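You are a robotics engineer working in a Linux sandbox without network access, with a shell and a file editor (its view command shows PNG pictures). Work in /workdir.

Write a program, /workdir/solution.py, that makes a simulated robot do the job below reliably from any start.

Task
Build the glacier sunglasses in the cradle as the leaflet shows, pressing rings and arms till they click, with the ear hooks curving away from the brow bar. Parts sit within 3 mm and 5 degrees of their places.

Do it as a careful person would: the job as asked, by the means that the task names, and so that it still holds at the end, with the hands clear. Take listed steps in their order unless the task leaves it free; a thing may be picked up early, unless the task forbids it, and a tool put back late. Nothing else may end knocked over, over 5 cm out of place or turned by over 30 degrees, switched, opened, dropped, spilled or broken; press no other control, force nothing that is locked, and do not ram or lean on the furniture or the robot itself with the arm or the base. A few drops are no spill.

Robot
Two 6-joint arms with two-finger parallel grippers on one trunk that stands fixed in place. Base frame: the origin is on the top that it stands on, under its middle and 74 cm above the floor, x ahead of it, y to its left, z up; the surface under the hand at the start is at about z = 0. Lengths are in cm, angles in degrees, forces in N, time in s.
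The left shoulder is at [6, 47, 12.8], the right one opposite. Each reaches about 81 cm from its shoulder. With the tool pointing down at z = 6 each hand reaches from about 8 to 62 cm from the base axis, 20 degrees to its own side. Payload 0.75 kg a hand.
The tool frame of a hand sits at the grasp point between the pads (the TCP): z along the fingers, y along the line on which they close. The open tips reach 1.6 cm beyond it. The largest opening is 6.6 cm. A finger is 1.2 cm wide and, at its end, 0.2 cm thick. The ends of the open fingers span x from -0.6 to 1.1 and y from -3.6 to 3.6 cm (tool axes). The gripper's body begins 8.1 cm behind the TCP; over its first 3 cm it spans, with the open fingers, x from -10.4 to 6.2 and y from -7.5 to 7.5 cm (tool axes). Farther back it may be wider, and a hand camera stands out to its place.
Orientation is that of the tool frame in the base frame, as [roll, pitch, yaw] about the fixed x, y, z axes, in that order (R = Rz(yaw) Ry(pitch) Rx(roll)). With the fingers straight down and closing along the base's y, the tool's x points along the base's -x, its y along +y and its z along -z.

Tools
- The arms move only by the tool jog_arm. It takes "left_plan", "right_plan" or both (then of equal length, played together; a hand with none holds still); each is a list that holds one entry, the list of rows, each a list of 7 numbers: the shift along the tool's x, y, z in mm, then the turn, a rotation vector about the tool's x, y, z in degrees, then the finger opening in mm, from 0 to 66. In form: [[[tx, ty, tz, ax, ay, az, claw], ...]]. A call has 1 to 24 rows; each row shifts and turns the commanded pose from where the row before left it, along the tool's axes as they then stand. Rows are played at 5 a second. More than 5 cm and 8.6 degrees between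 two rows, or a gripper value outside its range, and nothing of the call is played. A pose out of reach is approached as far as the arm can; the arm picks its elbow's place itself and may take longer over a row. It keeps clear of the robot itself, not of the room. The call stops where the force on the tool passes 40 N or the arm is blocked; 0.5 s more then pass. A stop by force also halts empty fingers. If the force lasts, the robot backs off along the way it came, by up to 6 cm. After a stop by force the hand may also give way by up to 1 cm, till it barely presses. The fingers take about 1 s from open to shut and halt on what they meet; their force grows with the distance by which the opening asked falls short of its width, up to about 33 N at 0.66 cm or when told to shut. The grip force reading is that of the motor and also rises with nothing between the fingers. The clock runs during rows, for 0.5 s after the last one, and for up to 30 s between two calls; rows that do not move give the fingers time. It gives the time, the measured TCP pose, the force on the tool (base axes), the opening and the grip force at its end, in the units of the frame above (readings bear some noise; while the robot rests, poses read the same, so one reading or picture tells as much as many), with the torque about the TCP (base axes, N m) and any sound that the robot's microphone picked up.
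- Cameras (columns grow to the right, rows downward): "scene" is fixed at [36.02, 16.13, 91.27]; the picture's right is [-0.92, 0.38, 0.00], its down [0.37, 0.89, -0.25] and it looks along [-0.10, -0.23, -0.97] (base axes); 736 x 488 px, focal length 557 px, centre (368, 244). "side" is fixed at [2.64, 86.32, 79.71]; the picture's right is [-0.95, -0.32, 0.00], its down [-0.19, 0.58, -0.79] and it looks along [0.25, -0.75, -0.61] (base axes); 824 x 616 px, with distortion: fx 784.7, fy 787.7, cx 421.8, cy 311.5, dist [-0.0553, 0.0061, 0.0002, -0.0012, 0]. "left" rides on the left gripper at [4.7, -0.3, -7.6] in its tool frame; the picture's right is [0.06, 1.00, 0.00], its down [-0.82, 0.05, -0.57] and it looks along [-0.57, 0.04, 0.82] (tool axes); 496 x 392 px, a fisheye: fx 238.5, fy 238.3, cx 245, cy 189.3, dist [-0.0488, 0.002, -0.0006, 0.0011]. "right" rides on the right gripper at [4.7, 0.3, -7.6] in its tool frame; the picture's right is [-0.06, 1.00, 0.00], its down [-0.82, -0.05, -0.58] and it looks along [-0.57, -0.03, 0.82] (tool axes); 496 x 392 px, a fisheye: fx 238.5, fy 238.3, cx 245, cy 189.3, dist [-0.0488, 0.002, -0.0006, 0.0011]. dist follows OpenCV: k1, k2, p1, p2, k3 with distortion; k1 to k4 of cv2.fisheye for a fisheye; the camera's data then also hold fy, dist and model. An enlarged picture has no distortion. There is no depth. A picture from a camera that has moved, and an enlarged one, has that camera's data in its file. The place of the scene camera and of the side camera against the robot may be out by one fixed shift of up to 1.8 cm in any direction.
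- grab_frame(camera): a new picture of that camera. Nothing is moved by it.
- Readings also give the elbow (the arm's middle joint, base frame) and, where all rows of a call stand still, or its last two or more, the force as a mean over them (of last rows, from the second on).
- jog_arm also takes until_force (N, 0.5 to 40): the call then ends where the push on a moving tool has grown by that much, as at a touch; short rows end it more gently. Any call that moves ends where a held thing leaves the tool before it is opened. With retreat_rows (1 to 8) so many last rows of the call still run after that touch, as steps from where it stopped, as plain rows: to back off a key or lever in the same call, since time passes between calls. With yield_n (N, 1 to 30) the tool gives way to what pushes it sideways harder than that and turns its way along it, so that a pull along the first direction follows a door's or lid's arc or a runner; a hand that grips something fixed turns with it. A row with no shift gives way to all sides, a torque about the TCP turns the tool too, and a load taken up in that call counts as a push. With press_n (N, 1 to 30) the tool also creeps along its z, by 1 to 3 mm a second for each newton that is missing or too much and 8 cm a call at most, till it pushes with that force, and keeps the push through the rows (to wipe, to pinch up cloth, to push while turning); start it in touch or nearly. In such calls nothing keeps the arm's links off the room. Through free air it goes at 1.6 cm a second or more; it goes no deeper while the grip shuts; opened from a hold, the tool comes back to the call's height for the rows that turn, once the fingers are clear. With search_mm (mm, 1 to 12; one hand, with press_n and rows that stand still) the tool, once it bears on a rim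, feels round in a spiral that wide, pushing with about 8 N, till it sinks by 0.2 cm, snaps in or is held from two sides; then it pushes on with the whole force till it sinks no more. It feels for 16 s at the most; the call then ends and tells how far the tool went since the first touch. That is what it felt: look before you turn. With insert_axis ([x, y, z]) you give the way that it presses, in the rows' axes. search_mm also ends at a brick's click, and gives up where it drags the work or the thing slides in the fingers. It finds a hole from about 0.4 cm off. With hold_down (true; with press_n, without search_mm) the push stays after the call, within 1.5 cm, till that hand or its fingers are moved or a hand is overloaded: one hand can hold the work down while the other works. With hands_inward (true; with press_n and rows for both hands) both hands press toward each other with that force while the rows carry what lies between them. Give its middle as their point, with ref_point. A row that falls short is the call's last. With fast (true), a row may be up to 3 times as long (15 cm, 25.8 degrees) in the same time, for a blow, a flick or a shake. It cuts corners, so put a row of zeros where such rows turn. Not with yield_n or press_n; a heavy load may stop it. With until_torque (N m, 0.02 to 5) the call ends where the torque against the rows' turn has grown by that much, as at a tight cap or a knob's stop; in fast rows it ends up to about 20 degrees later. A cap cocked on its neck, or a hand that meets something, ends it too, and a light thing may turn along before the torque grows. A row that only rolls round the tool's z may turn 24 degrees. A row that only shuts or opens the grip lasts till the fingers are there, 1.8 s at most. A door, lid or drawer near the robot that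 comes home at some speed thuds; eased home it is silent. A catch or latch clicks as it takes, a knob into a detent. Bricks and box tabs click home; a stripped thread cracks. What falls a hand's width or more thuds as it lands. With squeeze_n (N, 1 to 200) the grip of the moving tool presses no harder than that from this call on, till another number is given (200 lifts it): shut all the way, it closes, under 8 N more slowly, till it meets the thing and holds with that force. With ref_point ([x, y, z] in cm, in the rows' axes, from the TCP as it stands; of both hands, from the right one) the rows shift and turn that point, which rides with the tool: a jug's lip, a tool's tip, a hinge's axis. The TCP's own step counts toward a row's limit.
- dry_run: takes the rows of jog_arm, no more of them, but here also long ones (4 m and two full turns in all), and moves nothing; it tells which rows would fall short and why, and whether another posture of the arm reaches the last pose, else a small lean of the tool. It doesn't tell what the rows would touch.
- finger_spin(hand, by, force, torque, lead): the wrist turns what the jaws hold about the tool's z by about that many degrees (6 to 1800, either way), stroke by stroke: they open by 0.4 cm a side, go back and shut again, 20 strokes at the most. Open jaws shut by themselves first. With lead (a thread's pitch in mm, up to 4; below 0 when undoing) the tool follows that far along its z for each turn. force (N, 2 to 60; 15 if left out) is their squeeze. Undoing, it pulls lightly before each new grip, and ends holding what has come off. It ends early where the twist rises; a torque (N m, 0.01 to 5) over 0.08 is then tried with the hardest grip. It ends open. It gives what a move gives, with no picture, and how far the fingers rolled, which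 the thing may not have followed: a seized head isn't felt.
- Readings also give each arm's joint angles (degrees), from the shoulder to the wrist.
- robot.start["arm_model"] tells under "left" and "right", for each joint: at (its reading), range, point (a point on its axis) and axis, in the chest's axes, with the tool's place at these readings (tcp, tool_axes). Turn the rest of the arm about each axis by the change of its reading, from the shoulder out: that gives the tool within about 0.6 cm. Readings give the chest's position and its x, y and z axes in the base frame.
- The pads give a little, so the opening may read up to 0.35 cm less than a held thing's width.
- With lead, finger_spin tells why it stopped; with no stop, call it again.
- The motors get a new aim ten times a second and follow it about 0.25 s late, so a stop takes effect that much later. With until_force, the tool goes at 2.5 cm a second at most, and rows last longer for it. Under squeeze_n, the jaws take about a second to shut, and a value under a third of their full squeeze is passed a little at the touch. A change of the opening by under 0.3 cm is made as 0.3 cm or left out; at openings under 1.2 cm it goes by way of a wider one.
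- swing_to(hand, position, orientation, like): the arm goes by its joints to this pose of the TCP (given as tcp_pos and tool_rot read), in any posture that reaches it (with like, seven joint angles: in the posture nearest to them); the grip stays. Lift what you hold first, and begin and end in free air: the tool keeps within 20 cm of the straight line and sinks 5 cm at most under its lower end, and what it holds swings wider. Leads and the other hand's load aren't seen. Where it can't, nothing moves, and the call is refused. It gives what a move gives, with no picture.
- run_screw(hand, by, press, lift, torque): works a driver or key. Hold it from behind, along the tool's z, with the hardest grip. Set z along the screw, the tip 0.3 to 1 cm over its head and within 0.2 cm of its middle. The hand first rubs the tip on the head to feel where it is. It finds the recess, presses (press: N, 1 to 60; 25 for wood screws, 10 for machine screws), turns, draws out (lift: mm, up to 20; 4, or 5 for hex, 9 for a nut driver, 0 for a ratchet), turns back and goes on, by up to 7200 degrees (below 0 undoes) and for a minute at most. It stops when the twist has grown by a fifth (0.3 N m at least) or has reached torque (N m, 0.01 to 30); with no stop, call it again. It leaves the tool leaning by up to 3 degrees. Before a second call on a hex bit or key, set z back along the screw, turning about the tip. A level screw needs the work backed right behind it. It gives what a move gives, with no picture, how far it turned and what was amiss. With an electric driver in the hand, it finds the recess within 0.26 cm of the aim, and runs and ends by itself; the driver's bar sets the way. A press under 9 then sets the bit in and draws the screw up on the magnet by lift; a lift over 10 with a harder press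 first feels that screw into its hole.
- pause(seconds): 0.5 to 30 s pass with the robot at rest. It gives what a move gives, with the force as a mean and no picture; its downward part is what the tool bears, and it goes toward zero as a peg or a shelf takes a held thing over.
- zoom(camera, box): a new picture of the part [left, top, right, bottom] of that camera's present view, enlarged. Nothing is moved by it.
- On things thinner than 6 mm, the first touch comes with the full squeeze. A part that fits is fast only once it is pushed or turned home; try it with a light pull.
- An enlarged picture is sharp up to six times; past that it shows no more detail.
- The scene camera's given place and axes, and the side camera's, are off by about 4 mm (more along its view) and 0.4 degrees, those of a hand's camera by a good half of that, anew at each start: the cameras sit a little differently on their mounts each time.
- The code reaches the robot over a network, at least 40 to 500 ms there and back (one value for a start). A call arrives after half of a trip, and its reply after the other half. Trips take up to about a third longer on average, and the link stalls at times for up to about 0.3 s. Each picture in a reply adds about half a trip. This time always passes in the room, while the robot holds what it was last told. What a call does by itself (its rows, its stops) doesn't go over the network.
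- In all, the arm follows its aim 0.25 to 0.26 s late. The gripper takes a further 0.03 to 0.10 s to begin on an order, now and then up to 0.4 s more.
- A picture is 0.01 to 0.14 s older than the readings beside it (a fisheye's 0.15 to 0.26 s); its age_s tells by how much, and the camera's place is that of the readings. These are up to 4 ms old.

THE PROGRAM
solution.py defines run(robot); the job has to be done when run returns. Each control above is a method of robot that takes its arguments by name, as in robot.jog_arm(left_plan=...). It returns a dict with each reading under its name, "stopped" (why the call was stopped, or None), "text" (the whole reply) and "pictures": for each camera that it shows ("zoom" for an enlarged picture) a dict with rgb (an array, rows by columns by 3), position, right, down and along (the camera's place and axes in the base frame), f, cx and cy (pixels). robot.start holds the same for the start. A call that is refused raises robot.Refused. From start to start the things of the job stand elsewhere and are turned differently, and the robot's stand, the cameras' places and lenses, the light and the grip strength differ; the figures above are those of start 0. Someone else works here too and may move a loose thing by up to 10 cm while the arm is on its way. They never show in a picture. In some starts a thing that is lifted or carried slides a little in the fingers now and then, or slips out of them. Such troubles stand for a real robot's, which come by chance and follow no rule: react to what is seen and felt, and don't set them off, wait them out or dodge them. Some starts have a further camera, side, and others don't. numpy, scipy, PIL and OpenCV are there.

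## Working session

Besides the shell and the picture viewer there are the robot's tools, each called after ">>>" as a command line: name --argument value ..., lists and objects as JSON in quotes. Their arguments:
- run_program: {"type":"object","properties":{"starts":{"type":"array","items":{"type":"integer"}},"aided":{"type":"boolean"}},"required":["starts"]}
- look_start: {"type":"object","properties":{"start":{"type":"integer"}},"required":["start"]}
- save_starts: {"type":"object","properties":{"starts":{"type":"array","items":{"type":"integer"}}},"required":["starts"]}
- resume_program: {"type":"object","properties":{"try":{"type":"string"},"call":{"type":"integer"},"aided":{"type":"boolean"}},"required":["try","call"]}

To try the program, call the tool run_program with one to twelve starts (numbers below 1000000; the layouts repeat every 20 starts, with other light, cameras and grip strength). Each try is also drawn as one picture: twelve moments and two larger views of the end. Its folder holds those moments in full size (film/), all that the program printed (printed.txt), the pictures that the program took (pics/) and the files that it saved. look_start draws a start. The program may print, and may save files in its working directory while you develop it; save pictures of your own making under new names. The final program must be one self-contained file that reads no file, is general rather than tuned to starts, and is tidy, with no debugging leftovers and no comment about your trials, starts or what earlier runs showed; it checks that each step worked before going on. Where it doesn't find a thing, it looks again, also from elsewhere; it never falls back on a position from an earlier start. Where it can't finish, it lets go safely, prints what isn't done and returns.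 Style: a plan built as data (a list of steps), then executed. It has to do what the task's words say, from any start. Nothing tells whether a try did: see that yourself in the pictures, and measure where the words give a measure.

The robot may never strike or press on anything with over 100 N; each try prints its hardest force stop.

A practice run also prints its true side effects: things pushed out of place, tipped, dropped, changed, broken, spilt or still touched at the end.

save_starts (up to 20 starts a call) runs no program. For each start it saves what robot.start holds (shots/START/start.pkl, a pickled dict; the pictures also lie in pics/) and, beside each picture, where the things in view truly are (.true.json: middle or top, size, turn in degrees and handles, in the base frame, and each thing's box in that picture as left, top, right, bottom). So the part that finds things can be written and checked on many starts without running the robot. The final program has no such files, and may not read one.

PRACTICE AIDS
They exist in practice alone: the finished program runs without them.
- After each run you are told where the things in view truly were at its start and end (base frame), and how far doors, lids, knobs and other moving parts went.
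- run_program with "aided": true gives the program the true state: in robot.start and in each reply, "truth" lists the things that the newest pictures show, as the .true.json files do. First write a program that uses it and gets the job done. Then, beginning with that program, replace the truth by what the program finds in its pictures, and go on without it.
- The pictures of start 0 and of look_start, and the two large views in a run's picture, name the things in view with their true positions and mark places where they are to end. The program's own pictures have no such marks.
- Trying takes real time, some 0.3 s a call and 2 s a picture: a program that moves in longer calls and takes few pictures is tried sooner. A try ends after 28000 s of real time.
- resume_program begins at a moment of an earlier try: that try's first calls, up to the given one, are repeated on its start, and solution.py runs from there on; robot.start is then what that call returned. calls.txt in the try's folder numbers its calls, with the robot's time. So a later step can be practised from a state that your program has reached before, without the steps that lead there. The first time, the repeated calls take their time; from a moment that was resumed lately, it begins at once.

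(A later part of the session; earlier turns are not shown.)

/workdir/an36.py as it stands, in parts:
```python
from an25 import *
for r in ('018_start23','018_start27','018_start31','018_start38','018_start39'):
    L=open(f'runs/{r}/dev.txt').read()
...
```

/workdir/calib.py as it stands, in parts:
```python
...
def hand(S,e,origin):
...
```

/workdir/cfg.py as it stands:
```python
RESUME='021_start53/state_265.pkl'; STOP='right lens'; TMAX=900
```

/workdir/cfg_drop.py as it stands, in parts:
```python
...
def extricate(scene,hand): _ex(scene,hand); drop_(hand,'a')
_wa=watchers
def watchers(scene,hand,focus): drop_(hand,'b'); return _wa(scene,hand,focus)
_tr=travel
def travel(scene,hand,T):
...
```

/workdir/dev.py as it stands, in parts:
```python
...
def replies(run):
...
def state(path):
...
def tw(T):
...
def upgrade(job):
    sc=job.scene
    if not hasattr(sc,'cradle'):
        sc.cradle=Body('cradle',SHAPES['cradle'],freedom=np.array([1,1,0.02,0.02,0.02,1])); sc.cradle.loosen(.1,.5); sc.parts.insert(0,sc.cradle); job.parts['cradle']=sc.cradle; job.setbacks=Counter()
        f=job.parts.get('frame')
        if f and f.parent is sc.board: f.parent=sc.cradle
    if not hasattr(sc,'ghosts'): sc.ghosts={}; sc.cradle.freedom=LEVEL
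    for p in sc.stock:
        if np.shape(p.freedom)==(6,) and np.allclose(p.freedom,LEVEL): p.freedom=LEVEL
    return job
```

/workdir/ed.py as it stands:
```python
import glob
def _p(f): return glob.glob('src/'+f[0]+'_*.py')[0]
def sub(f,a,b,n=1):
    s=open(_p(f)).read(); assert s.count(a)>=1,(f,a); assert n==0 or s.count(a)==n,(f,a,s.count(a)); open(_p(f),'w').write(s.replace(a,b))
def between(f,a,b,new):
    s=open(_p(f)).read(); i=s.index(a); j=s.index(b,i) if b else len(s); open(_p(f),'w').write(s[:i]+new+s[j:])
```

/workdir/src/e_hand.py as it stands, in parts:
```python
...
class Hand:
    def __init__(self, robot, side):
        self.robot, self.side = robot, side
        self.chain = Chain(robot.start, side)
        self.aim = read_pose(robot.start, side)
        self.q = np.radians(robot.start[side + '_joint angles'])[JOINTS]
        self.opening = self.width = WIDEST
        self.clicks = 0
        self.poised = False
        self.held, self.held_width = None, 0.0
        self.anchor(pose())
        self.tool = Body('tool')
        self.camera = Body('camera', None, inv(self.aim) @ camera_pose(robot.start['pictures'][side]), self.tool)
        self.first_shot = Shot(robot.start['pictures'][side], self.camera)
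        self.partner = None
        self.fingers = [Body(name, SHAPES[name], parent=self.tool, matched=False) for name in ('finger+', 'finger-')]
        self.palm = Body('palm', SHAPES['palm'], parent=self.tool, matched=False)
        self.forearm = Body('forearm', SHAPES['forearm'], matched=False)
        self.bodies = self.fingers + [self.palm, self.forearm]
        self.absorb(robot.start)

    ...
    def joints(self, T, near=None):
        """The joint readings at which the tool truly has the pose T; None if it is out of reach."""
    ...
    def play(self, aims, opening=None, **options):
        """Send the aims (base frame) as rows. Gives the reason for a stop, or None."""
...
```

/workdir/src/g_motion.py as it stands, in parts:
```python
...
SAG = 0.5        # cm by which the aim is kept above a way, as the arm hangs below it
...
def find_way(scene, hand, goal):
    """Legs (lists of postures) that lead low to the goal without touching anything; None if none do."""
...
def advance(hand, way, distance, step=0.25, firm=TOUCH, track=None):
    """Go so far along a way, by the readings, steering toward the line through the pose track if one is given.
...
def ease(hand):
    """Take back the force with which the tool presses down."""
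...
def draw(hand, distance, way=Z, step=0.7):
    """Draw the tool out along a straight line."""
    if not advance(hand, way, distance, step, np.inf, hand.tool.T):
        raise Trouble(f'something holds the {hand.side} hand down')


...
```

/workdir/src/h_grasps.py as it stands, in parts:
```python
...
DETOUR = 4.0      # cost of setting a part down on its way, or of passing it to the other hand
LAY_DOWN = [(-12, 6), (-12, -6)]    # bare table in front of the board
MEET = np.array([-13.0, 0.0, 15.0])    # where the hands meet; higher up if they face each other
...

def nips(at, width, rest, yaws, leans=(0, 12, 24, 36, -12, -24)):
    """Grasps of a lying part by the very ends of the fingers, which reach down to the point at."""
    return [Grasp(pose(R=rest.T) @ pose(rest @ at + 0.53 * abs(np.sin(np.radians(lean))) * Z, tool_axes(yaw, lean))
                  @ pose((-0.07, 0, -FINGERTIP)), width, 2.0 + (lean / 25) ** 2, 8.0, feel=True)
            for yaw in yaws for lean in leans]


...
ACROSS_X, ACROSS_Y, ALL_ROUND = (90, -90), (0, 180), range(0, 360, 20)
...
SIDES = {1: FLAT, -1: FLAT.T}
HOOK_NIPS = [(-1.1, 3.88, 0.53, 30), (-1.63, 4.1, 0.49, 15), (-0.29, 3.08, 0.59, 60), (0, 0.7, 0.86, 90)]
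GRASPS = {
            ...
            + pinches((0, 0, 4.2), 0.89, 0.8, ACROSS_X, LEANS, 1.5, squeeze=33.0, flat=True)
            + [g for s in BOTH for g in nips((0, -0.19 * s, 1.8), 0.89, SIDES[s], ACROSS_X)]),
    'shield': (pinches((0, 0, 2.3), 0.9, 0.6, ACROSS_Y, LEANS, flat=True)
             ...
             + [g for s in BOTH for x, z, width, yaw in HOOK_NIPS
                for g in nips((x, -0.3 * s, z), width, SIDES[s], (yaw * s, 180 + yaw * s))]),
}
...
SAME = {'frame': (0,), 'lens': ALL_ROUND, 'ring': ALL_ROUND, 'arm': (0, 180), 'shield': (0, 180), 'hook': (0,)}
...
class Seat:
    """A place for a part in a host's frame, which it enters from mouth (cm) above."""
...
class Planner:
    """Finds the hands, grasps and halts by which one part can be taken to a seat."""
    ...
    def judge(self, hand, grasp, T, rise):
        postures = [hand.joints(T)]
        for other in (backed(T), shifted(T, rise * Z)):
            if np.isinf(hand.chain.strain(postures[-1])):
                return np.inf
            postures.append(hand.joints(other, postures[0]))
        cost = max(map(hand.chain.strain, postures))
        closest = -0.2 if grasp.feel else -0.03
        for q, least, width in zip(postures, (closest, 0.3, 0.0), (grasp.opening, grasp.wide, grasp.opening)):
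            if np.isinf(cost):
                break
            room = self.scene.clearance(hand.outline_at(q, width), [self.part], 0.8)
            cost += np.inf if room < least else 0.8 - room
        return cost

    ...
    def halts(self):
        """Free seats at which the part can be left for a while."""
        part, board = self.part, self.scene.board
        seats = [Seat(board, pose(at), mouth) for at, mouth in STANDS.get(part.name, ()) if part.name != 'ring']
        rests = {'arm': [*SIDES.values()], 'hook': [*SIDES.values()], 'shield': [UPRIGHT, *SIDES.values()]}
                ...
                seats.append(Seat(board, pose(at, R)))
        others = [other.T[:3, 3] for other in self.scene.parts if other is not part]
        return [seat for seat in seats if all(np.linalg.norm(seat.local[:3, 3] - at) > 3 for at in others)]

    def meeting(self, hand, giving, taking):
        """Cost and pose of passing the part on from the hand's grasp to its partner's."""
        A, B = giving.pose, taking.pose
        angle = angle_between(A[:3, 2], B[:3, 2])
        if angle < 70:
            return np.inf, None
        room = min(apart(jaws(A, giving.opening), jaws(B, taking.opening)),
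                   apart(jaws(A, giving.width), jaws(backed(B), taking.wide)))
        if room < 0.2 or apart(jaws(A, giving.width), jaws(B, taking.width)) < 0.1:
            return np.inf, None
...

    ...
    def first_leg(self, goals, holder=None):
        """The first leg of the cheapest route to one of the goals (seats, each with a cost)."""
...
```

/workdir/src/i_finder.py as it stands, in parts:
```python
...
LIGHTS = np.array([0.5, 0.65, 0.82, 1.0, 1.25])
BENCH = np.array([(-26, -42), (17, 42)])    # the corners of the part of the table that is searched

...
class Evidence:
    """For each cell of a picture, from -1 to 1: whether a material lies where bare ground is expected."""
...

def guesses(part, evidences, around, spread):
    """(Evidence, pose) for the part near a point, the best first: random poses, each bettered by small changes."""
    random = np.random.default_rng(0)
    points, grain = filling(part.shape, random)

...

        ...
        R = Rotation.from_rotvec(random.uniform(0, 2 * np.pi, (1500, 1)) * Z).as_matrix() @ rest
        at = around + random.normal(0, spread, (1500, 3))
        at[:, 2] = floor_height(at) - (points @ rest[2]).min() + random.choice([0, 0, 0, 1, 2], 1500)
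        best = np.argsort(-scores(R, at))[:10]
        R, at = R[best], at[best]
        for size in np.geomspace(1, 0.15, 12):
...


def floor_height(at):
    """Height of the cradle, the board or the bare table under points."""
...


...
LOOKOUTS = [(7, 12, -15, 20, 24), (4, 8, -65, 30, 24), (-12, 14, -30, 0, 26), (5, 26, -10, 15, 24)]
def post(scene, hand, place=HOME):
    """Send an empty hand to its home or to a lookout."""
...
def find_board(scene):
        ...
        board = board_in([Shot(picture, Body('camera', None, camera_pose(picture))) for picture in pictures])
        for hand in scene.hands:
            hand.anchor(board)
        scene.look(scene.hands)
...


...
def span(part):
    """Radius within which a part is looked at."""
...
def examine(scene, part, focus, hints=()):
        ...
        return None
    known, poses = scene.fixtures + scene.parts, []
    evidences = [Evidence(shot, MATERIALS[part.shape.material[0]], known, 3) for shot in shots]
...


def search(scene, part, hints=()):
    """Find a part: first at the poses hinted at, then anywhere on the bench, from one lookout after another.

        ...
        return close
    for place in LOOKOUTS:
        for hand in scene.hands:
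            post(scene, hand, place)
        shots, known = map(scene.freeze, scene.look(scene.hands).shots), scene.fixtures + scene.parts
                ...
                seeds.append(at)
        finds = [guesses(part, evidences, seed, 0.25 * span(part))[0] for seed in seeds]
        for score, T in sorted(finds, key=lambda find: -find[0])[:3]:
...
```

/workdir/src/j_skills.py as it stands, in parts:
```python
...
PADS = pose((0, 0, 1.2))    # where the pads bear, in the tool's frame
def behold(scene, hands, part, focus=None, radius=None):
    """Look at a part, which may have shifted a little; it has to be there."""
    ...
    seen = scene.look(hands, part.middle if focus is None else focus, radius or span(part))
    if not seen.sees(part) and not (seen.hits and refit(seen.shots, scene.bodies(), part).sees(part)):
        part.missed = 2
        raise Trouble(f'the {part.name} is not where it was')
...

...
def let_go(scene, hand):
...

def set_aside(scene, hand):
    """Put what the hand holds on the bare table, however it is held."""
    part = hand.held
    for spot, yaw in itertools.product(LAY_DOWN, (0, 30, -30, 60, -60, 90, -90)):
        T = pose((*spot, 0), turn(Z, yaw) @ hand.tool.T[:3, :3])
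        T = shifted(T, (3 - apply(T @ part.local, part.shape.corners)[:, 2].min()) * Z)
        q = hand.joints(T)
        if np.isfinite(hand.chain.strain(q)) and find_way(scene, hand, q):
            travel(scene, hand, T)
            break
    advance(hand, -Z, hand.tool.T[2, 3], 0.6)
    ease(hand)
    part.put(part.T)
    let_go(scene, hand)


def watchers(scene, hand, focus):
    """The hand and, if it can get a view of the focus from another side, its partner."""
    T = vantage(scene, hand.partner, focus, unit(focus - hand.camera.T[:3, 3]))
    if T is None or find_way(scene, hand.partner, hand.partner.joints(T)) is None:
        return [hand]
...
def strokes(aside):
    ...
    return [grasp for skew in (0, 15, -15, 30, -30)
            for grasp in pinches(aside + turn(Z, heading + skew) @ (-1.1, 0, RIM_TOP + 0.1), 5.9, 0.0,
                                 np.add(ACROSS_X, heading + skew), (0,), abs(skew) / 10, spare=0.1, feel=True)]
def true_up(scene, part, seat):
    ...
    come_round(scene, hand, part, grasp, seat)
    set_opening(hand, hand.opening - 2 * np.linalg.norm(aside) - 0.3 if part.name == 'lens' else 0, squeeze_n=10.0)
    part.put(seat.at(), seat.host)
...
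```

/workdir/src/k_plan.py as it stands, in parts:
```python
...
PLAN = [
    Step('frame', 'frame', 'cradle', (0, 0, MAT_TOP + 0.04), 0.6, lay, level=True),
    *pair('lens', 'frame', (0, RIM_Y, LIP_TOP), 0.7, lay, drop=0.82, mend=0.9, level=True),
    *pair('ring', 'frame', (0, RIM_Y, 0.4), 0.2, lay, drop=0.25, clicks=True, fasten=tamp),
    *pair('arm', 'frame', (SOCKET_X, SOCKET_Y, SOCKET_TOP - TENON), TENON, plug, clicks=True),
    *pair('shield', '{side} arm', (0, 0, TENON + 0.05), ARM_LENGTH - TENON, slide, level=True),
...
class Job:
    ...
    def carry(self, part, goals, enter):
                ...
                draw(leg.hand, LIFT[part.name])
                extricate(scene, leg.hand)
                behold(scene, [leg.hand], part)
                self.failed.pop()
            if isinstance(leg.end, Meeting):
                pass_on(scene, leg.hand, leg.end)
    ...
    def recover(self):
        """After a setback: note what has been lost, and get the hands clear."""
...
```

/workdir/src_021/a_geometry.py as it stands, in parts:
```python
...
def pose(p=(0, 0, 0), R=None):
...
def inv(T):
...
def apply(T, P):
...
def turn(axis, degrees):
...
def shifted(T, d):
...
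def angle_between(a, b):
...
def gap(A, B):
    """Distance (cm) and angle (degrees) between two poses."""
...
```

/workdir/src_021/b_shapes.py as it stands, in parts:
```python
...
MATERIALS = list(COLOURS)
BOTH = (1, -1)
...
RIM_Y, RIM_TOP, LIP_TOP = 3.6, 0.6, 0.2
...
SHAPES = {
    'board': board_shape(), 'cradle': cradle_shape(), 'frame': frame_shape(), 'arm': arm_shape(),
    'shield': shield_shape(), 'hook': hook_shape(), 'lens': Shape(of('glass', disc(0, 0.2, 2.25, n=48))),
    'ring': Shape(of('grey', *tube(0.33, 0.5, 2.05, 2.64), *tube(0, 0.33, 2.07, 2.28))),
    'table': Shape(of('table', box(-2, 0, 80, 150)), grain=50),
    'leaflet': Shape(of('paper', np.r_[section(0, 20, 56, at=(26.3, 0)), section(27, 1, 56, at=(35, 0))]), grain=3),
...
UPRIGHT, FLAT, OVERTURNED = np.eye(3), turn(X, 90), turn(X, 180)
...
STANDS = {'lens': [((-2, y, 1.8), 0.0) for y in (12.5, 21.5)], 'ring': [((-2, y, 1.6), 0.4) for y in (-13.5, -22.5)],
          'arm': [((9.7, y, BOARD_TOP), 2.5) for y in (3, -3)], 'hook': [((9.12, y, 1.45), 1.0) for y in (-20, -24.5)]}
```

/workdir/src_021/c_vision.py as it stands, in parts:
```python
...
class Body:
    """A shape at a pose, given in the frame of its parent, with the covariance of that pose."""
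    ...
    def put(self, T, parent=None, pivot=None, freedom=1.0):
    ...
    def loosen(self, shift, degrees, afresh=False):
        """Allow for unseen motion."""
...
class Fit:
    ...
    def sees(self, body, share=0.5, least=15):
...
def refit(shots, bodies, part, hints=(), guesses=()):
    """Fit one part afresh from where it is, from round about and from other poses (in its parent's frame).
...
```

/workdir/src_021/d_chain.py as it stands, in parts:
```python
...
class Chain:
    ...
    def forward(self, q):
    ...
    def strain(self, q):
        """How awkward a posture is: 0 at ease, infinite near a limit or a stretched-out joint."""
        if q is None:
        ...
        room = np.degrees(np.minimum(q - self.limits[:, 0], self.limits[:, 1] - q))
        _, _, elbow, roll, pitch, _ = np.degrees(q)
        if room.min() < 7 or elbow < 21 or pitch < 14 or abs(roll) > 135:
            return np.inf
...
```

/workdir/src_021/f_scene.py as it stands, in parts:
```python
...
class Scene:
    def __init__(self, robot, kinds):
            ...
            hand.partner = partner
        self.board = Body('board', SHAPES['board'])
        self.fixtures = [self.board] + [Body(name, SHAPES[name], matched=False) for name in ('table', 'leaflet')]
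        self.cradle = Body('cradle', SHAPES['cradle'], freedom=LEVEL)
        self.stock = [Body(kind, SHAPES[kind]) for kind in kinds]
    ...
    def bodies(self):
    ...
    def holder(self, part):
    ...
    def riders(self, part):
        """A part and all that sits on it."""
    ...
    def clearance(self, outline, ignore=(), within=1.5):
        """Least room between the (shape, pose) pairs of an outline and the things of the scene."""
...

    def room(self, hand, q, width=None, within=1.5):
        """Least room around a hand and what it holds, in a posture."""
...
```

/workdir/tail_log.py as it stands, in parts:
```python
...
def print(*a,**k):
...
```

```bash
cd /workdir && cp -r src src_023 && cat > /tmp/e2.py <<'E'
from ed import *
# scene
sub('f',"""        self.board = Body('board', SHAPES['board'])
        self.fixtures = [self.board] + [Body(name, SHAPES[name], matched=False) for name in ('table', 'leaflet')]
""","""        self.board, self.table = Body('board', SHAPES['board']), Body('table', SHAPES['table'], matched=False)
        self.fixtures = [self.board, self.table, Body('leaflet', SHAPES['leaflet'], matched=False)]
""")
sub('f','''    def room(self, hand''','''    def vacant(self, part, T):
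        """Whether a part that is put on the table at the pose T keeps away from everything else."""
        return self.clearance([(part.shape, T)], [part, self.table]) > 0.8

    def room(self, hand''')
# halts
between('h','        seats = [Seat(board, pose(at), mouth)','    def meeting(','''        others = [other.T[:3, 3] for other in self.scene.parts if other is not part]
        seats = [Seat(board, pose(at, turn(Z, yaw)), mouth) for at, mouth in STANDS.get(part.name, ())
                 for yaw in SAME[part.name] if part.name != 'ring' and np.linalg.norm(others - np.array(at), axis=1).min() > 3]
        rests = {'arm': [*SIDES.values()], 'hook': [*SIDES.values()], 'shield': [UPRIGHT, *SIDES.values()]}
        for rest, yaw, spot in itertools.product(rests.get(part.name, [UPRIGHT]), range(0, 360, 30), LAY_DOWN[:2]):
            R = turn(Z, yaw) @ rest
            T = pose(np.r_[spot - (R @ part.shape.middle)[:2], -(part.shape.corners @ R[2]).min()], R)
            if self.scene.vacant(part, T):
                seats.append(Seat(board, T))
        return seats

''')
sub('h','''        seats = [Seat(board, pose(at, turn(Z, yaw)), mouth) for at, mouth in STANDS.get(part.name, ())
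                 for yaw in SAME[part.name] if part.name != 'ring' and np.linalg.norm(others - np.array(at), axis=1).min() > 3]
''','''        seats = [Seat(board, pose(at, turn(Z, yaw)), mouth)
                 for (at, mouth), yaw in itertools.product(STANDS.get(part.name, ()), SAME[part.name])
                 if part.name != 'ring' and all(np.linalg.norm(other - at) > 3 for other in others)]
''')
sub('h',"LAY_DOWN = [(-12, 6), (-12, -6)]    # bare table in front of the board","LAY_DOWN = [(-12, 6), (-12, -6), (-14, 16), (-14, -16)]    # bare table in front of the board")
# nips
sub('h','''def nips(at, width, rest, yaws, leans=(0, 12, 24, 36, -12, -24)):''','''def nips(at, width, rest, yaws, leans=(0, 12, 24, 36, -12, -24), spare=1.2):''')
sub('h',"width, 2.0 + (lean / 25) ** 2, 8.0, feel=True)","width, 2.0 + (lean / 25) ** 2, 8.0, spare, True, leeway=1.0)")
sub('h',"HOOK_NIPS = [","ARM_NIPS = [(0.4, 0.6), *[(z, 0.89) for z in (1.8, 3.2, 4.6, 6.0, 7.2, 8.2)], (10.4, 0.4)]\nHOOK_NIPS = [")
sub('h',"+ [g for s in BOTH for g in nips((0, -0.19 * s, 1.8), 0.89, SIDES[s], ACROSS_X)]),",
"""+ [g for s in BOTH for z, width in ARM_NIPS
               for g in nips((0, -0.19 * s, z), width, SIDES[s], ACROSS_X, spare=0.7)]),""")
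sub('h',"(yaw * s, 180 + yaw * s))]),","(yaw * s, 180 + yaw * s), spare=0.7)]),")
sub('h','''        postures = [hand.joints(T)]
''','''        postures = [hand.joints(shifted(T, 0.25 * grasp.feel * Z))]
''')
sub('h',"closest = -0.2 if grasp.feel else -0.03","closest = 0.08 if grasp.feel else -0.03")
# strokes
sub('j',"(-1.1, 0, RIM_TOP + 0.1)","(-1, 0, RIM_TOP + 0.1)")
sub('j',"2 * np.linalg.norm(aside) - 0.3","2 * np.linalg.norm(aside) - 0.5")
# set_aside
between('j','def set_aside(','def watchers(','''def set_aside(scene, hand):
    """Put what the hand holds on a free spot of the bare table, however it is held."""
    part = hand.held
    post(scene, hand.partner)
    draw(hand, 5 if part.missed else 0)
    for spot, yaw in itertools.product(LAY_DOWN, (0, 30, -30, 60, -60, 90, -90)):
        T = pose((*spot, 0), turn(Z, yaw) @ hand.tool.T[:3, :3])
        T = shifted(T, -apply(T @ part.local, part.shape.corners)[:, 2].min() * Z)
        above = shifted(T, (8 if part.missed else 3) * Z)
        q = hand.joints(above)
        if np.isfinite(hand.chain.strain(q)) and scene.vacant(part, T @ part.local) and find_way(scene, hand, q):
            travel(scene, hand, above)
            break
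    advance(hand, -Z, hand.tool.T[2, 3], 0.6)
    ease(hand)
    part.put(part.T)
    let_go(scene, hand)


''')
sub('j','''    if not seen.sees(part) and not (seen.hits and refit(seen.shots, scene.bodies(), part).sees(part)):
''','''    slid = [inv(part.parent.T) @ shifted(part.T, -d * Z) for d in (1, 2, 3, 4)] if scene.holder(part) else ()
    if not seen.sees(part) and not (seen.hits and refit(seen.shots, scene.bodies(), part, (), slid).sees(part)):
''')
sub('g','''    if not advance(hand, way, distance, step, np.inf, hand.tool.T):
''','''    if not advance(hand, way, distance, step, np.inf, hand.tool.T):
        hand.play([shifted(hand.chain.forward(hand.q), SAG * Z)])
''')
sub('k','''                extricate(scene, leg.hand)
                behold(scene, [leg.hand], part)
''','''                behold(scene, [leg.hand], part)
                extricate(scene, leg.hand)
''')
sub('k','''        for hand in scene.hands:
            extricate(scene, hand)''','''        for hand in sorted(scene.hands, key=lambda hand: -hand.push):
            extricate(scene, hand)''')
sub('i',"BENCH = np.array([(-26, -42), (17, 42)])","BENCH = np.array([(-21, -42), (17, 42)])")
# finder
sub('i','''def guesses(part, evidences, around, spread):
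    """(Evidence, pose) for the part near a point, the best first: random poses, each bettered by small changes."""
''','''def guesses(part, evidences, around, spread, lean):
    """(Evidence, pose) for the part near a point, the best first: random poses, each bettered by small changes."""
''')
sub('i','''        at = around + random.normal(0, spread, (1500, 3))
        at[:, 2] = floor_height(at) - (points @ rest[2]).min() + random.choice([0, 0, 0, 1, 2], 1500)
''','''        at = around + random.normal(0, spread, (1500, 3))
        at[:, 2] = floor_height(at) - (points @ rest[2]).min() + random.choice([0, 0, 0, 1, 2], 1500)
        R = Rotation.from_rotvec(random.normal(0, lean, (1500, 3))).as_matrix() @ R
''')
between('i',"    known, poses = scene.fixtures + scene.parts, []","def search(",'''    known = scene.fixtures + scene.parts
    evidences = [Evidence(shot, MATERIALS[part.shape.material[0]], known, 3) for shot in shots]
    for lean in (0, 0.3, 0.6):
        poses = distinct(T for _, T in guesses(part, evidences, focus, 0.8 + lean, lean))
        part.put([*hints, *poses][0])
        seen = refit(shots, known + scene.riders(part), part, hints[1:], poses)
        twin = any(other.name == part.name and np.linalg.norm(other.middle - part.middle) < 0.3 for other in known)
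        if seen.hits >= 30 and seen.overall >= 0.6 and not twin:
            part.loosen(0.05, 0.5)
            scene.parts += scene.riders(part)
            return shots
    return None


''')
sub('i','''def floor_height(at):''','''def distinct(poses):
    """The first few poses that are turned well away from one another."""
    kept = []
    for T in poses:
        alike = [gap(T, other)[1] for other in kept if angle_between(T[:3, 2], other[:3, 2]) < 40]
        if len(kept) < 6 and len(alike) < 2 and min(alike, default=180) > 30:
            kept.append(T)
    return kept


def floor_height(at):''')
sub('i',"    for place in LOOKOUTS:\n        for hand in scene.hands:\n            post(scene, hand, place)","    for place, lean in zip(LOOKOUTS, (0, 0.5, 0.2, 0.5)):\n        for hand in scene.hands:\n            post(scene, hand, place)")
sub('i',"0.25 * span(part))[0]","0.25 * span(part), lean)[0]")
E
python /tmp/e2.py && for f in dev.py tail_dev.py; do sed -i "s/^    if not hasattr(sc,'ghosts')/    sc.table=sc.fixtures[1]\n    if not hasattr(sc,'ghosts')/" $f; done
cat > x_trouble.py <<'E'
RESUME=f'{run_}/trouble_{N}.pkl'
_ns=Job.next_step; _first=[1]
def ns(self):
    if _first: _first.pop(); self.recover()
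    return _ns(self)
Job.next_step=ns
E
time python replay.py 023_start62 927 990 x_trouble.py; grep -v "look@\|advance" /tmp/replay/dev.txt | cut -c1-160
python - <<'E'
from dev import *
import glob
for run in ['021_start41','021_start42','021_start53','021_start55','023_start69','018_start38']:
    R=replies(run); q=np.array([[r[2][s+'_joint angles'][1],*r[2][s+'_elbow']] for r in R[1:] if 'left_elbow' in r[2] for s in('left','right')]); print(run,q[:,0].min(),q[:,1].min(),np.abs(q[:,2]).max())
E
```

```text
Traceback (most recent call last):
  File "<string>", line 2415, in run
  File "<string>", line 2255, in run
  File "<string>", line 2401, in do
  File "<string>", line 2197, in do
  File "<string>", line 2165, in carry
  File "<string>", line 2354, in g
  File "<string>", line 1777, in grip
  File "<string>", line 1762, in come_round
  File "<string>", line 2354, in g
  File "<string>", line 1729, in behold
  File "<string>", line 884, in look
  File "<string>", line 791, in shot
KeyError: 'right'

search@929 ring missed 0
examine@929 ring [-0.73 -7.55  4.15]
    refit ring [0.01 -1.64 -1.32 | 112.3 115.4 37.6] 41 0.39 4.3s TRUE -0.3 -9.5 2.4 yaw -11 tilt 43 ERR -0.3 0.3 0.0
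    refit ring [0.27 -2.25 -1.19 | -114.9 -80.3 -35.9] 96 0.62 5.9s TRUE -0.3 -9.5 2.4 yaw -11 tilt 43 ERR -0.1 -0.2 0.2
 =examine@943 True [-0.45 -9.86 2.80 | -116.5 -81.7 -34.0] TRUE -0.3 -9.5 2.4 yaw -11 tilt 43 ERR -0.1 -0.2 0.2
#### left ring @943 t=1600
 =first_leg@943 ring 11.1 right nipw4.6/180 meet w5.3/24
grip@943 ring [-0.45 -9.86 2.80 | -116.5 -81.7 -34.0]
PRINT 947 Traceback (most recent call last):
  File "<string>", line 2415, in run
  File "<string>", line 2255, in run
  File "<string>", line 2401, in do
  File "<string>", line 2197, in do
  File "<string>", line 2165, in carry
  File "<string>", line 2354, in g
  File "<string>", line 1777, in grip
  File "<string>", line 1762, in come_round
  File "<string>", line 2354, in g
  File "<string>", line 1729, in behold
  File "<string>", line 884, in look
  File "<string>", line 791, in shot
KeyError: 'right'

021_start41 -30.0 -2.2 52.49
021_start42 -25.0 0.99 52.31
021_start53 -25.5 0.1 51.69
021_start55 -25.6 0.6 53.4
023_start69 -29.3 -1.91 52.3
018_start38 -31.5 -3.01 52.59
real	0m19.834s
user	0m26.593s
sys	0m0.455s
```

```bash
cd /workdir && cat > /tmp/e3.py <<'E'
from ed import *
between('i',"    for lean in (0, 0.3, 0.6):","def search(",'''    part.put(hints[0] if hints else pose(focus - part.shape.middle))
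    for lean in (0, 0.3, 0.6):
        poses = distinct(T for _, T in guesses(part, evidences, focus, 0.8 + lean, lean))
        flipped = part.T @ part.pivot @ pose(R=OVERTURNED) @ inv(part.pivot)
        seen = refit(shots, known + scene.riders(part), part, hints[1:], poses + [flipped] * (lean > 0))
        if seen.overall > 0.75 or not seen.hits:
            break
    twin = any(other.name == part.name and np.linalg.norm(other.middle - part.middle) < 0.3 for other in known)
    if seen.hits < 30 or seen.overall < 0.6 or twin:
        return None
    part.loosen(0.05, 0.5)
    scene.parts += scene.riders(part)
    return shots


''')
sub('d',"""        _, _, elbow, roll, pitch, _ = np.degrees(q)
        if room.min() < 7 or elbow < 21""","""        _, shoulder, elbow, roll, pitch, _ = np.degrees(q)
        if room.min() < 7 or shoulder < -42 or elbow < 21""")
sub('d','infinite near a limit or a stretched-out joint."""','infinite near a limit, stretched out or leaning far back."""')
E
python /tmp/e3.py; python replay.py 023_start62 927 944 x_trouble.py; grep -v "look@\|advance" /tmp/replay/dev.txt | cut -c1-160
cat > an43.py <<'E'
from dev import *
import sys,time,glob,re
def show(path,name,goals=None):
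    job=state(path); sc=job.scene; step=[s for s in PLAN if s.name==name][0]
    parts=[job.parts[name]] if name in job.parts else [p for p in sc.stock if p.name==step.kind and p not in job.parts.values()]
    for part in parts:
        t=time.time(); P=Planner(sc,part); g=dict.fromkeys(job.seats(step),0.) if goals is None else dict.fromkeys(P.halts(),0.); r=P.first_leg(g,sc.holder(part))
        _g=lambda g:'%sw%.1f/%.0f z%.1f'%('nip' if g.feel else '',g.width,angle_between(g.pose[:3,2],-Z),(g.pose@PADS)[2,3])
        print(path,name,'NONE' if r.hand is None else f'{r.cost:.1f} {r.hand.side} {_g(r.grasp)} '+('goal' if r.end in g else 'meet '+_g(r.end.grasp) if isinstance(r.end,Meeting) else 'halt '+tw(r.end.at())),'%.0fs'%(time.time()-t),flush=True)
def at(run,name):
    n=re.findall(r'#### '+name+r' @(\d+)',open(f'runs/{run}/dev.txt').read())[0]; return f'{run}/state_{n}.pkl'
if __name__=='__main__':
    show('023_start64/state_530.pkl','left arm'); show('023_start65/state_685.pkl','right arm'); show('023_start71/state_604.pkl','right arm'); show('023_start67/state_784.pkl','right hook')
    for run in ('018_start23','018_start27','018_start31','018_start33','018_start38','018_start39','021_start53'): show(at(run,'left shield'),'left shield')
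E
python an43.py; grep -h "first_leg.*shield.*nip" runs/018_start{23,27,31,33,38,39}/dev.txt runs/021_start53/dev.txt | cut -c1-80 | uniq | awk '{print $3}' | tr '\n' ' '
```

```text
search@929 ring missed 0
examine@929 ring [-0.73 -7.55  4.15]
    refit ring [0.01 -1.64 -1.32 | 112.3 115.4 37.6] 41 0.39 4.7s TRUE -0.3 -9.5 2.4 yaw -11 tilt 43 ERR -0.3 0.3 0.0
    refit ring [-0.61 0.30 -0.07 | 30.4 31.6 31.6] 96 0.62 6.2s TRUE -0.3 -9.5 2.4 yaw -11 tilt 43 ERR -0.1 -0.2 0.2
    refit ring [-0.00 -0.02 0.77 | -179.2 3.0 -0.8] 140 0.93 6.5s TRUE -0.3 -9.5 2.4 yaw -11 tilt 43 ERR -0.2 -0.0 0.0
 =examine@943 True [-0.45 -9.34 2.24 | 36.1 -27.5 68.8] TRUE -0.3 -9.5 2.4 yaw -11 tilt 43 ERR -0.2 -0.0 0.0
#### left ring @943 t=1600
 =first_leg@943 ring 1.9 right w5.3/12 goal
grip@943 ring [-0.45 -9.34 2.24 | 36.1 -27.5 68.8]
023_start64/state_530.pkl left arm NONE 0s
023_start65/state_685.pkl right arm 13.2 right nipw0.9/90 z6.1 halt [-12.00 -11.75 0.20 | 0.0 127.3 127.3] 9s
023_start71/state_604.pkl right arm 10.3 right nipw0.4/90 z10.3 meet w0.4/52 z4.0 8s
023_start67/state_784.pkl right hook NONE 0s
018_start23/state_836.pkl left shield 4.3 left w0.9/28 z2.2 goal 0s
018_start23/state_836.pkl left shield 12.8 left nipw1.4/90 z0.6 meet w0.9/0 z2.1 3s
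018_start27/state_769.pkl left shield 8.2 right nipw1.4/90 z0.6 meet w0.9/15 z2.1 3s
018_start27/state_769.pkl left shield 1.1 left w0.9/0 z2.1 goal 0s
018_start31/state_855.pkl left shield 7.8 right nipw1.4/90 z0.6 meet w0.9/15 z2.1 3s
018_start31/state_855.pkl left shield 4.6 right w0.9/0 z2.1 halt [-12.00 -6.00 0.00 | 0.0 0.0 180.0] 4s
018_start33/state_792.pkl left shield 8.0 right nipw1.4/90 z0.6 meet w0.9/15 z2.1 3s
018_start33/state_792.pkl left shield 4.9 right w0.9/0 z2.1 halt [-12.00 -6.00 0.00 | 0.0 0.0 180.0] 3s
018_start38/state_984.pkl left shield 1.1 right w0.9/28 z2.2 goal 0s
018_start38/state_984.pkl left shield 9.4 right nipw1.4/102 z0.7 meet w0.9/28 z2.2 4s
018_start39/state_855.pkl left shield 0.6 left w0.9/15 z2.1 goal 0s
018_start39/state_855.pkl left shield 12.2 left nipw1.4/102 z0.7 meet w0.9/52 z2.2 4s
021_start53/state_1110.pkl left shield 7.8 right nipw1.4/90 z0.6 meet w0.9/28 z2.2 3s
021_start53/state_1110.pkl left shield 4.8 right w0.9/0 z2.1 halt [-12.00 -6.00 0.00 | 0.0 0.0 180.0] 3s
12.9 9.3 8.3 10.2 8.1 9.6 8.1 10.1 9.5 13.6 12.2 11.6 7.8 10.3 
```

```bash
cd /workdir && cat cfg.py && ls && wc -l src/*.py
```

```text
RESUME='021_start53/state_265.pkl'; STOP='right lens'; TMAX=900
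D1.json
__pycache__
an1.py
an10.py
an11.py
an12.py
an13.py
an14.py
an15.py
an16.py
an17.py
an18.py
an19.py
an2.py
an20.py
an21.py
an22.py
an23.py
an24.py
an25.py
an26.py
an27.py
an28.py
an29.py
an3.py
an30.py
an31.py
an32.py
an33.py
an34.py
an35.py
an36.py
an37.py
an4.py
an40.py
an41.py
an42.py
an43.py
an5.py
an6.py
an7.py
an8.py
an9.py
build.py
cal1.pkl
calib.py
calib2.py
cfg.py
cfg_drop.py
cols.pkl
dev.py
dump.py
e1.py
e2.py
e3.py
e4.py
e5.py
e6.py
e7.py
ed.py
exp1.py
exp2.py
exp_ctrl.py
exp_ctrl2.py
exp_ctrl3.py
fake.py
found.pkl
fv.py
jobs.txt
lib0.py
models_p.py
mont.py
ortho.py
pics
plot.py
poses9.pkl
replay.py
runs
shots
solution.py
src
src_018
src_021
src_023
start0
t1.py
t2.py
tail_dev.py
tail_log.py
trace.py
undefined.py
x1.py
x2.py
x_trouble.py
   216 src/a_geometry.py
   100 src/b_shapes.py
   262 src/c_vision.py
    85 src/d_chain.py
   163 src/e_hand.py
   140 src/f_scene.py
   207 src/g_motion.py
   258 src/h_grasps.py
   278 src/i_finder.py
   306 src/j_skills.py
   248 src/k_plan.py
    93 src/kin0.py
  2356 total
```

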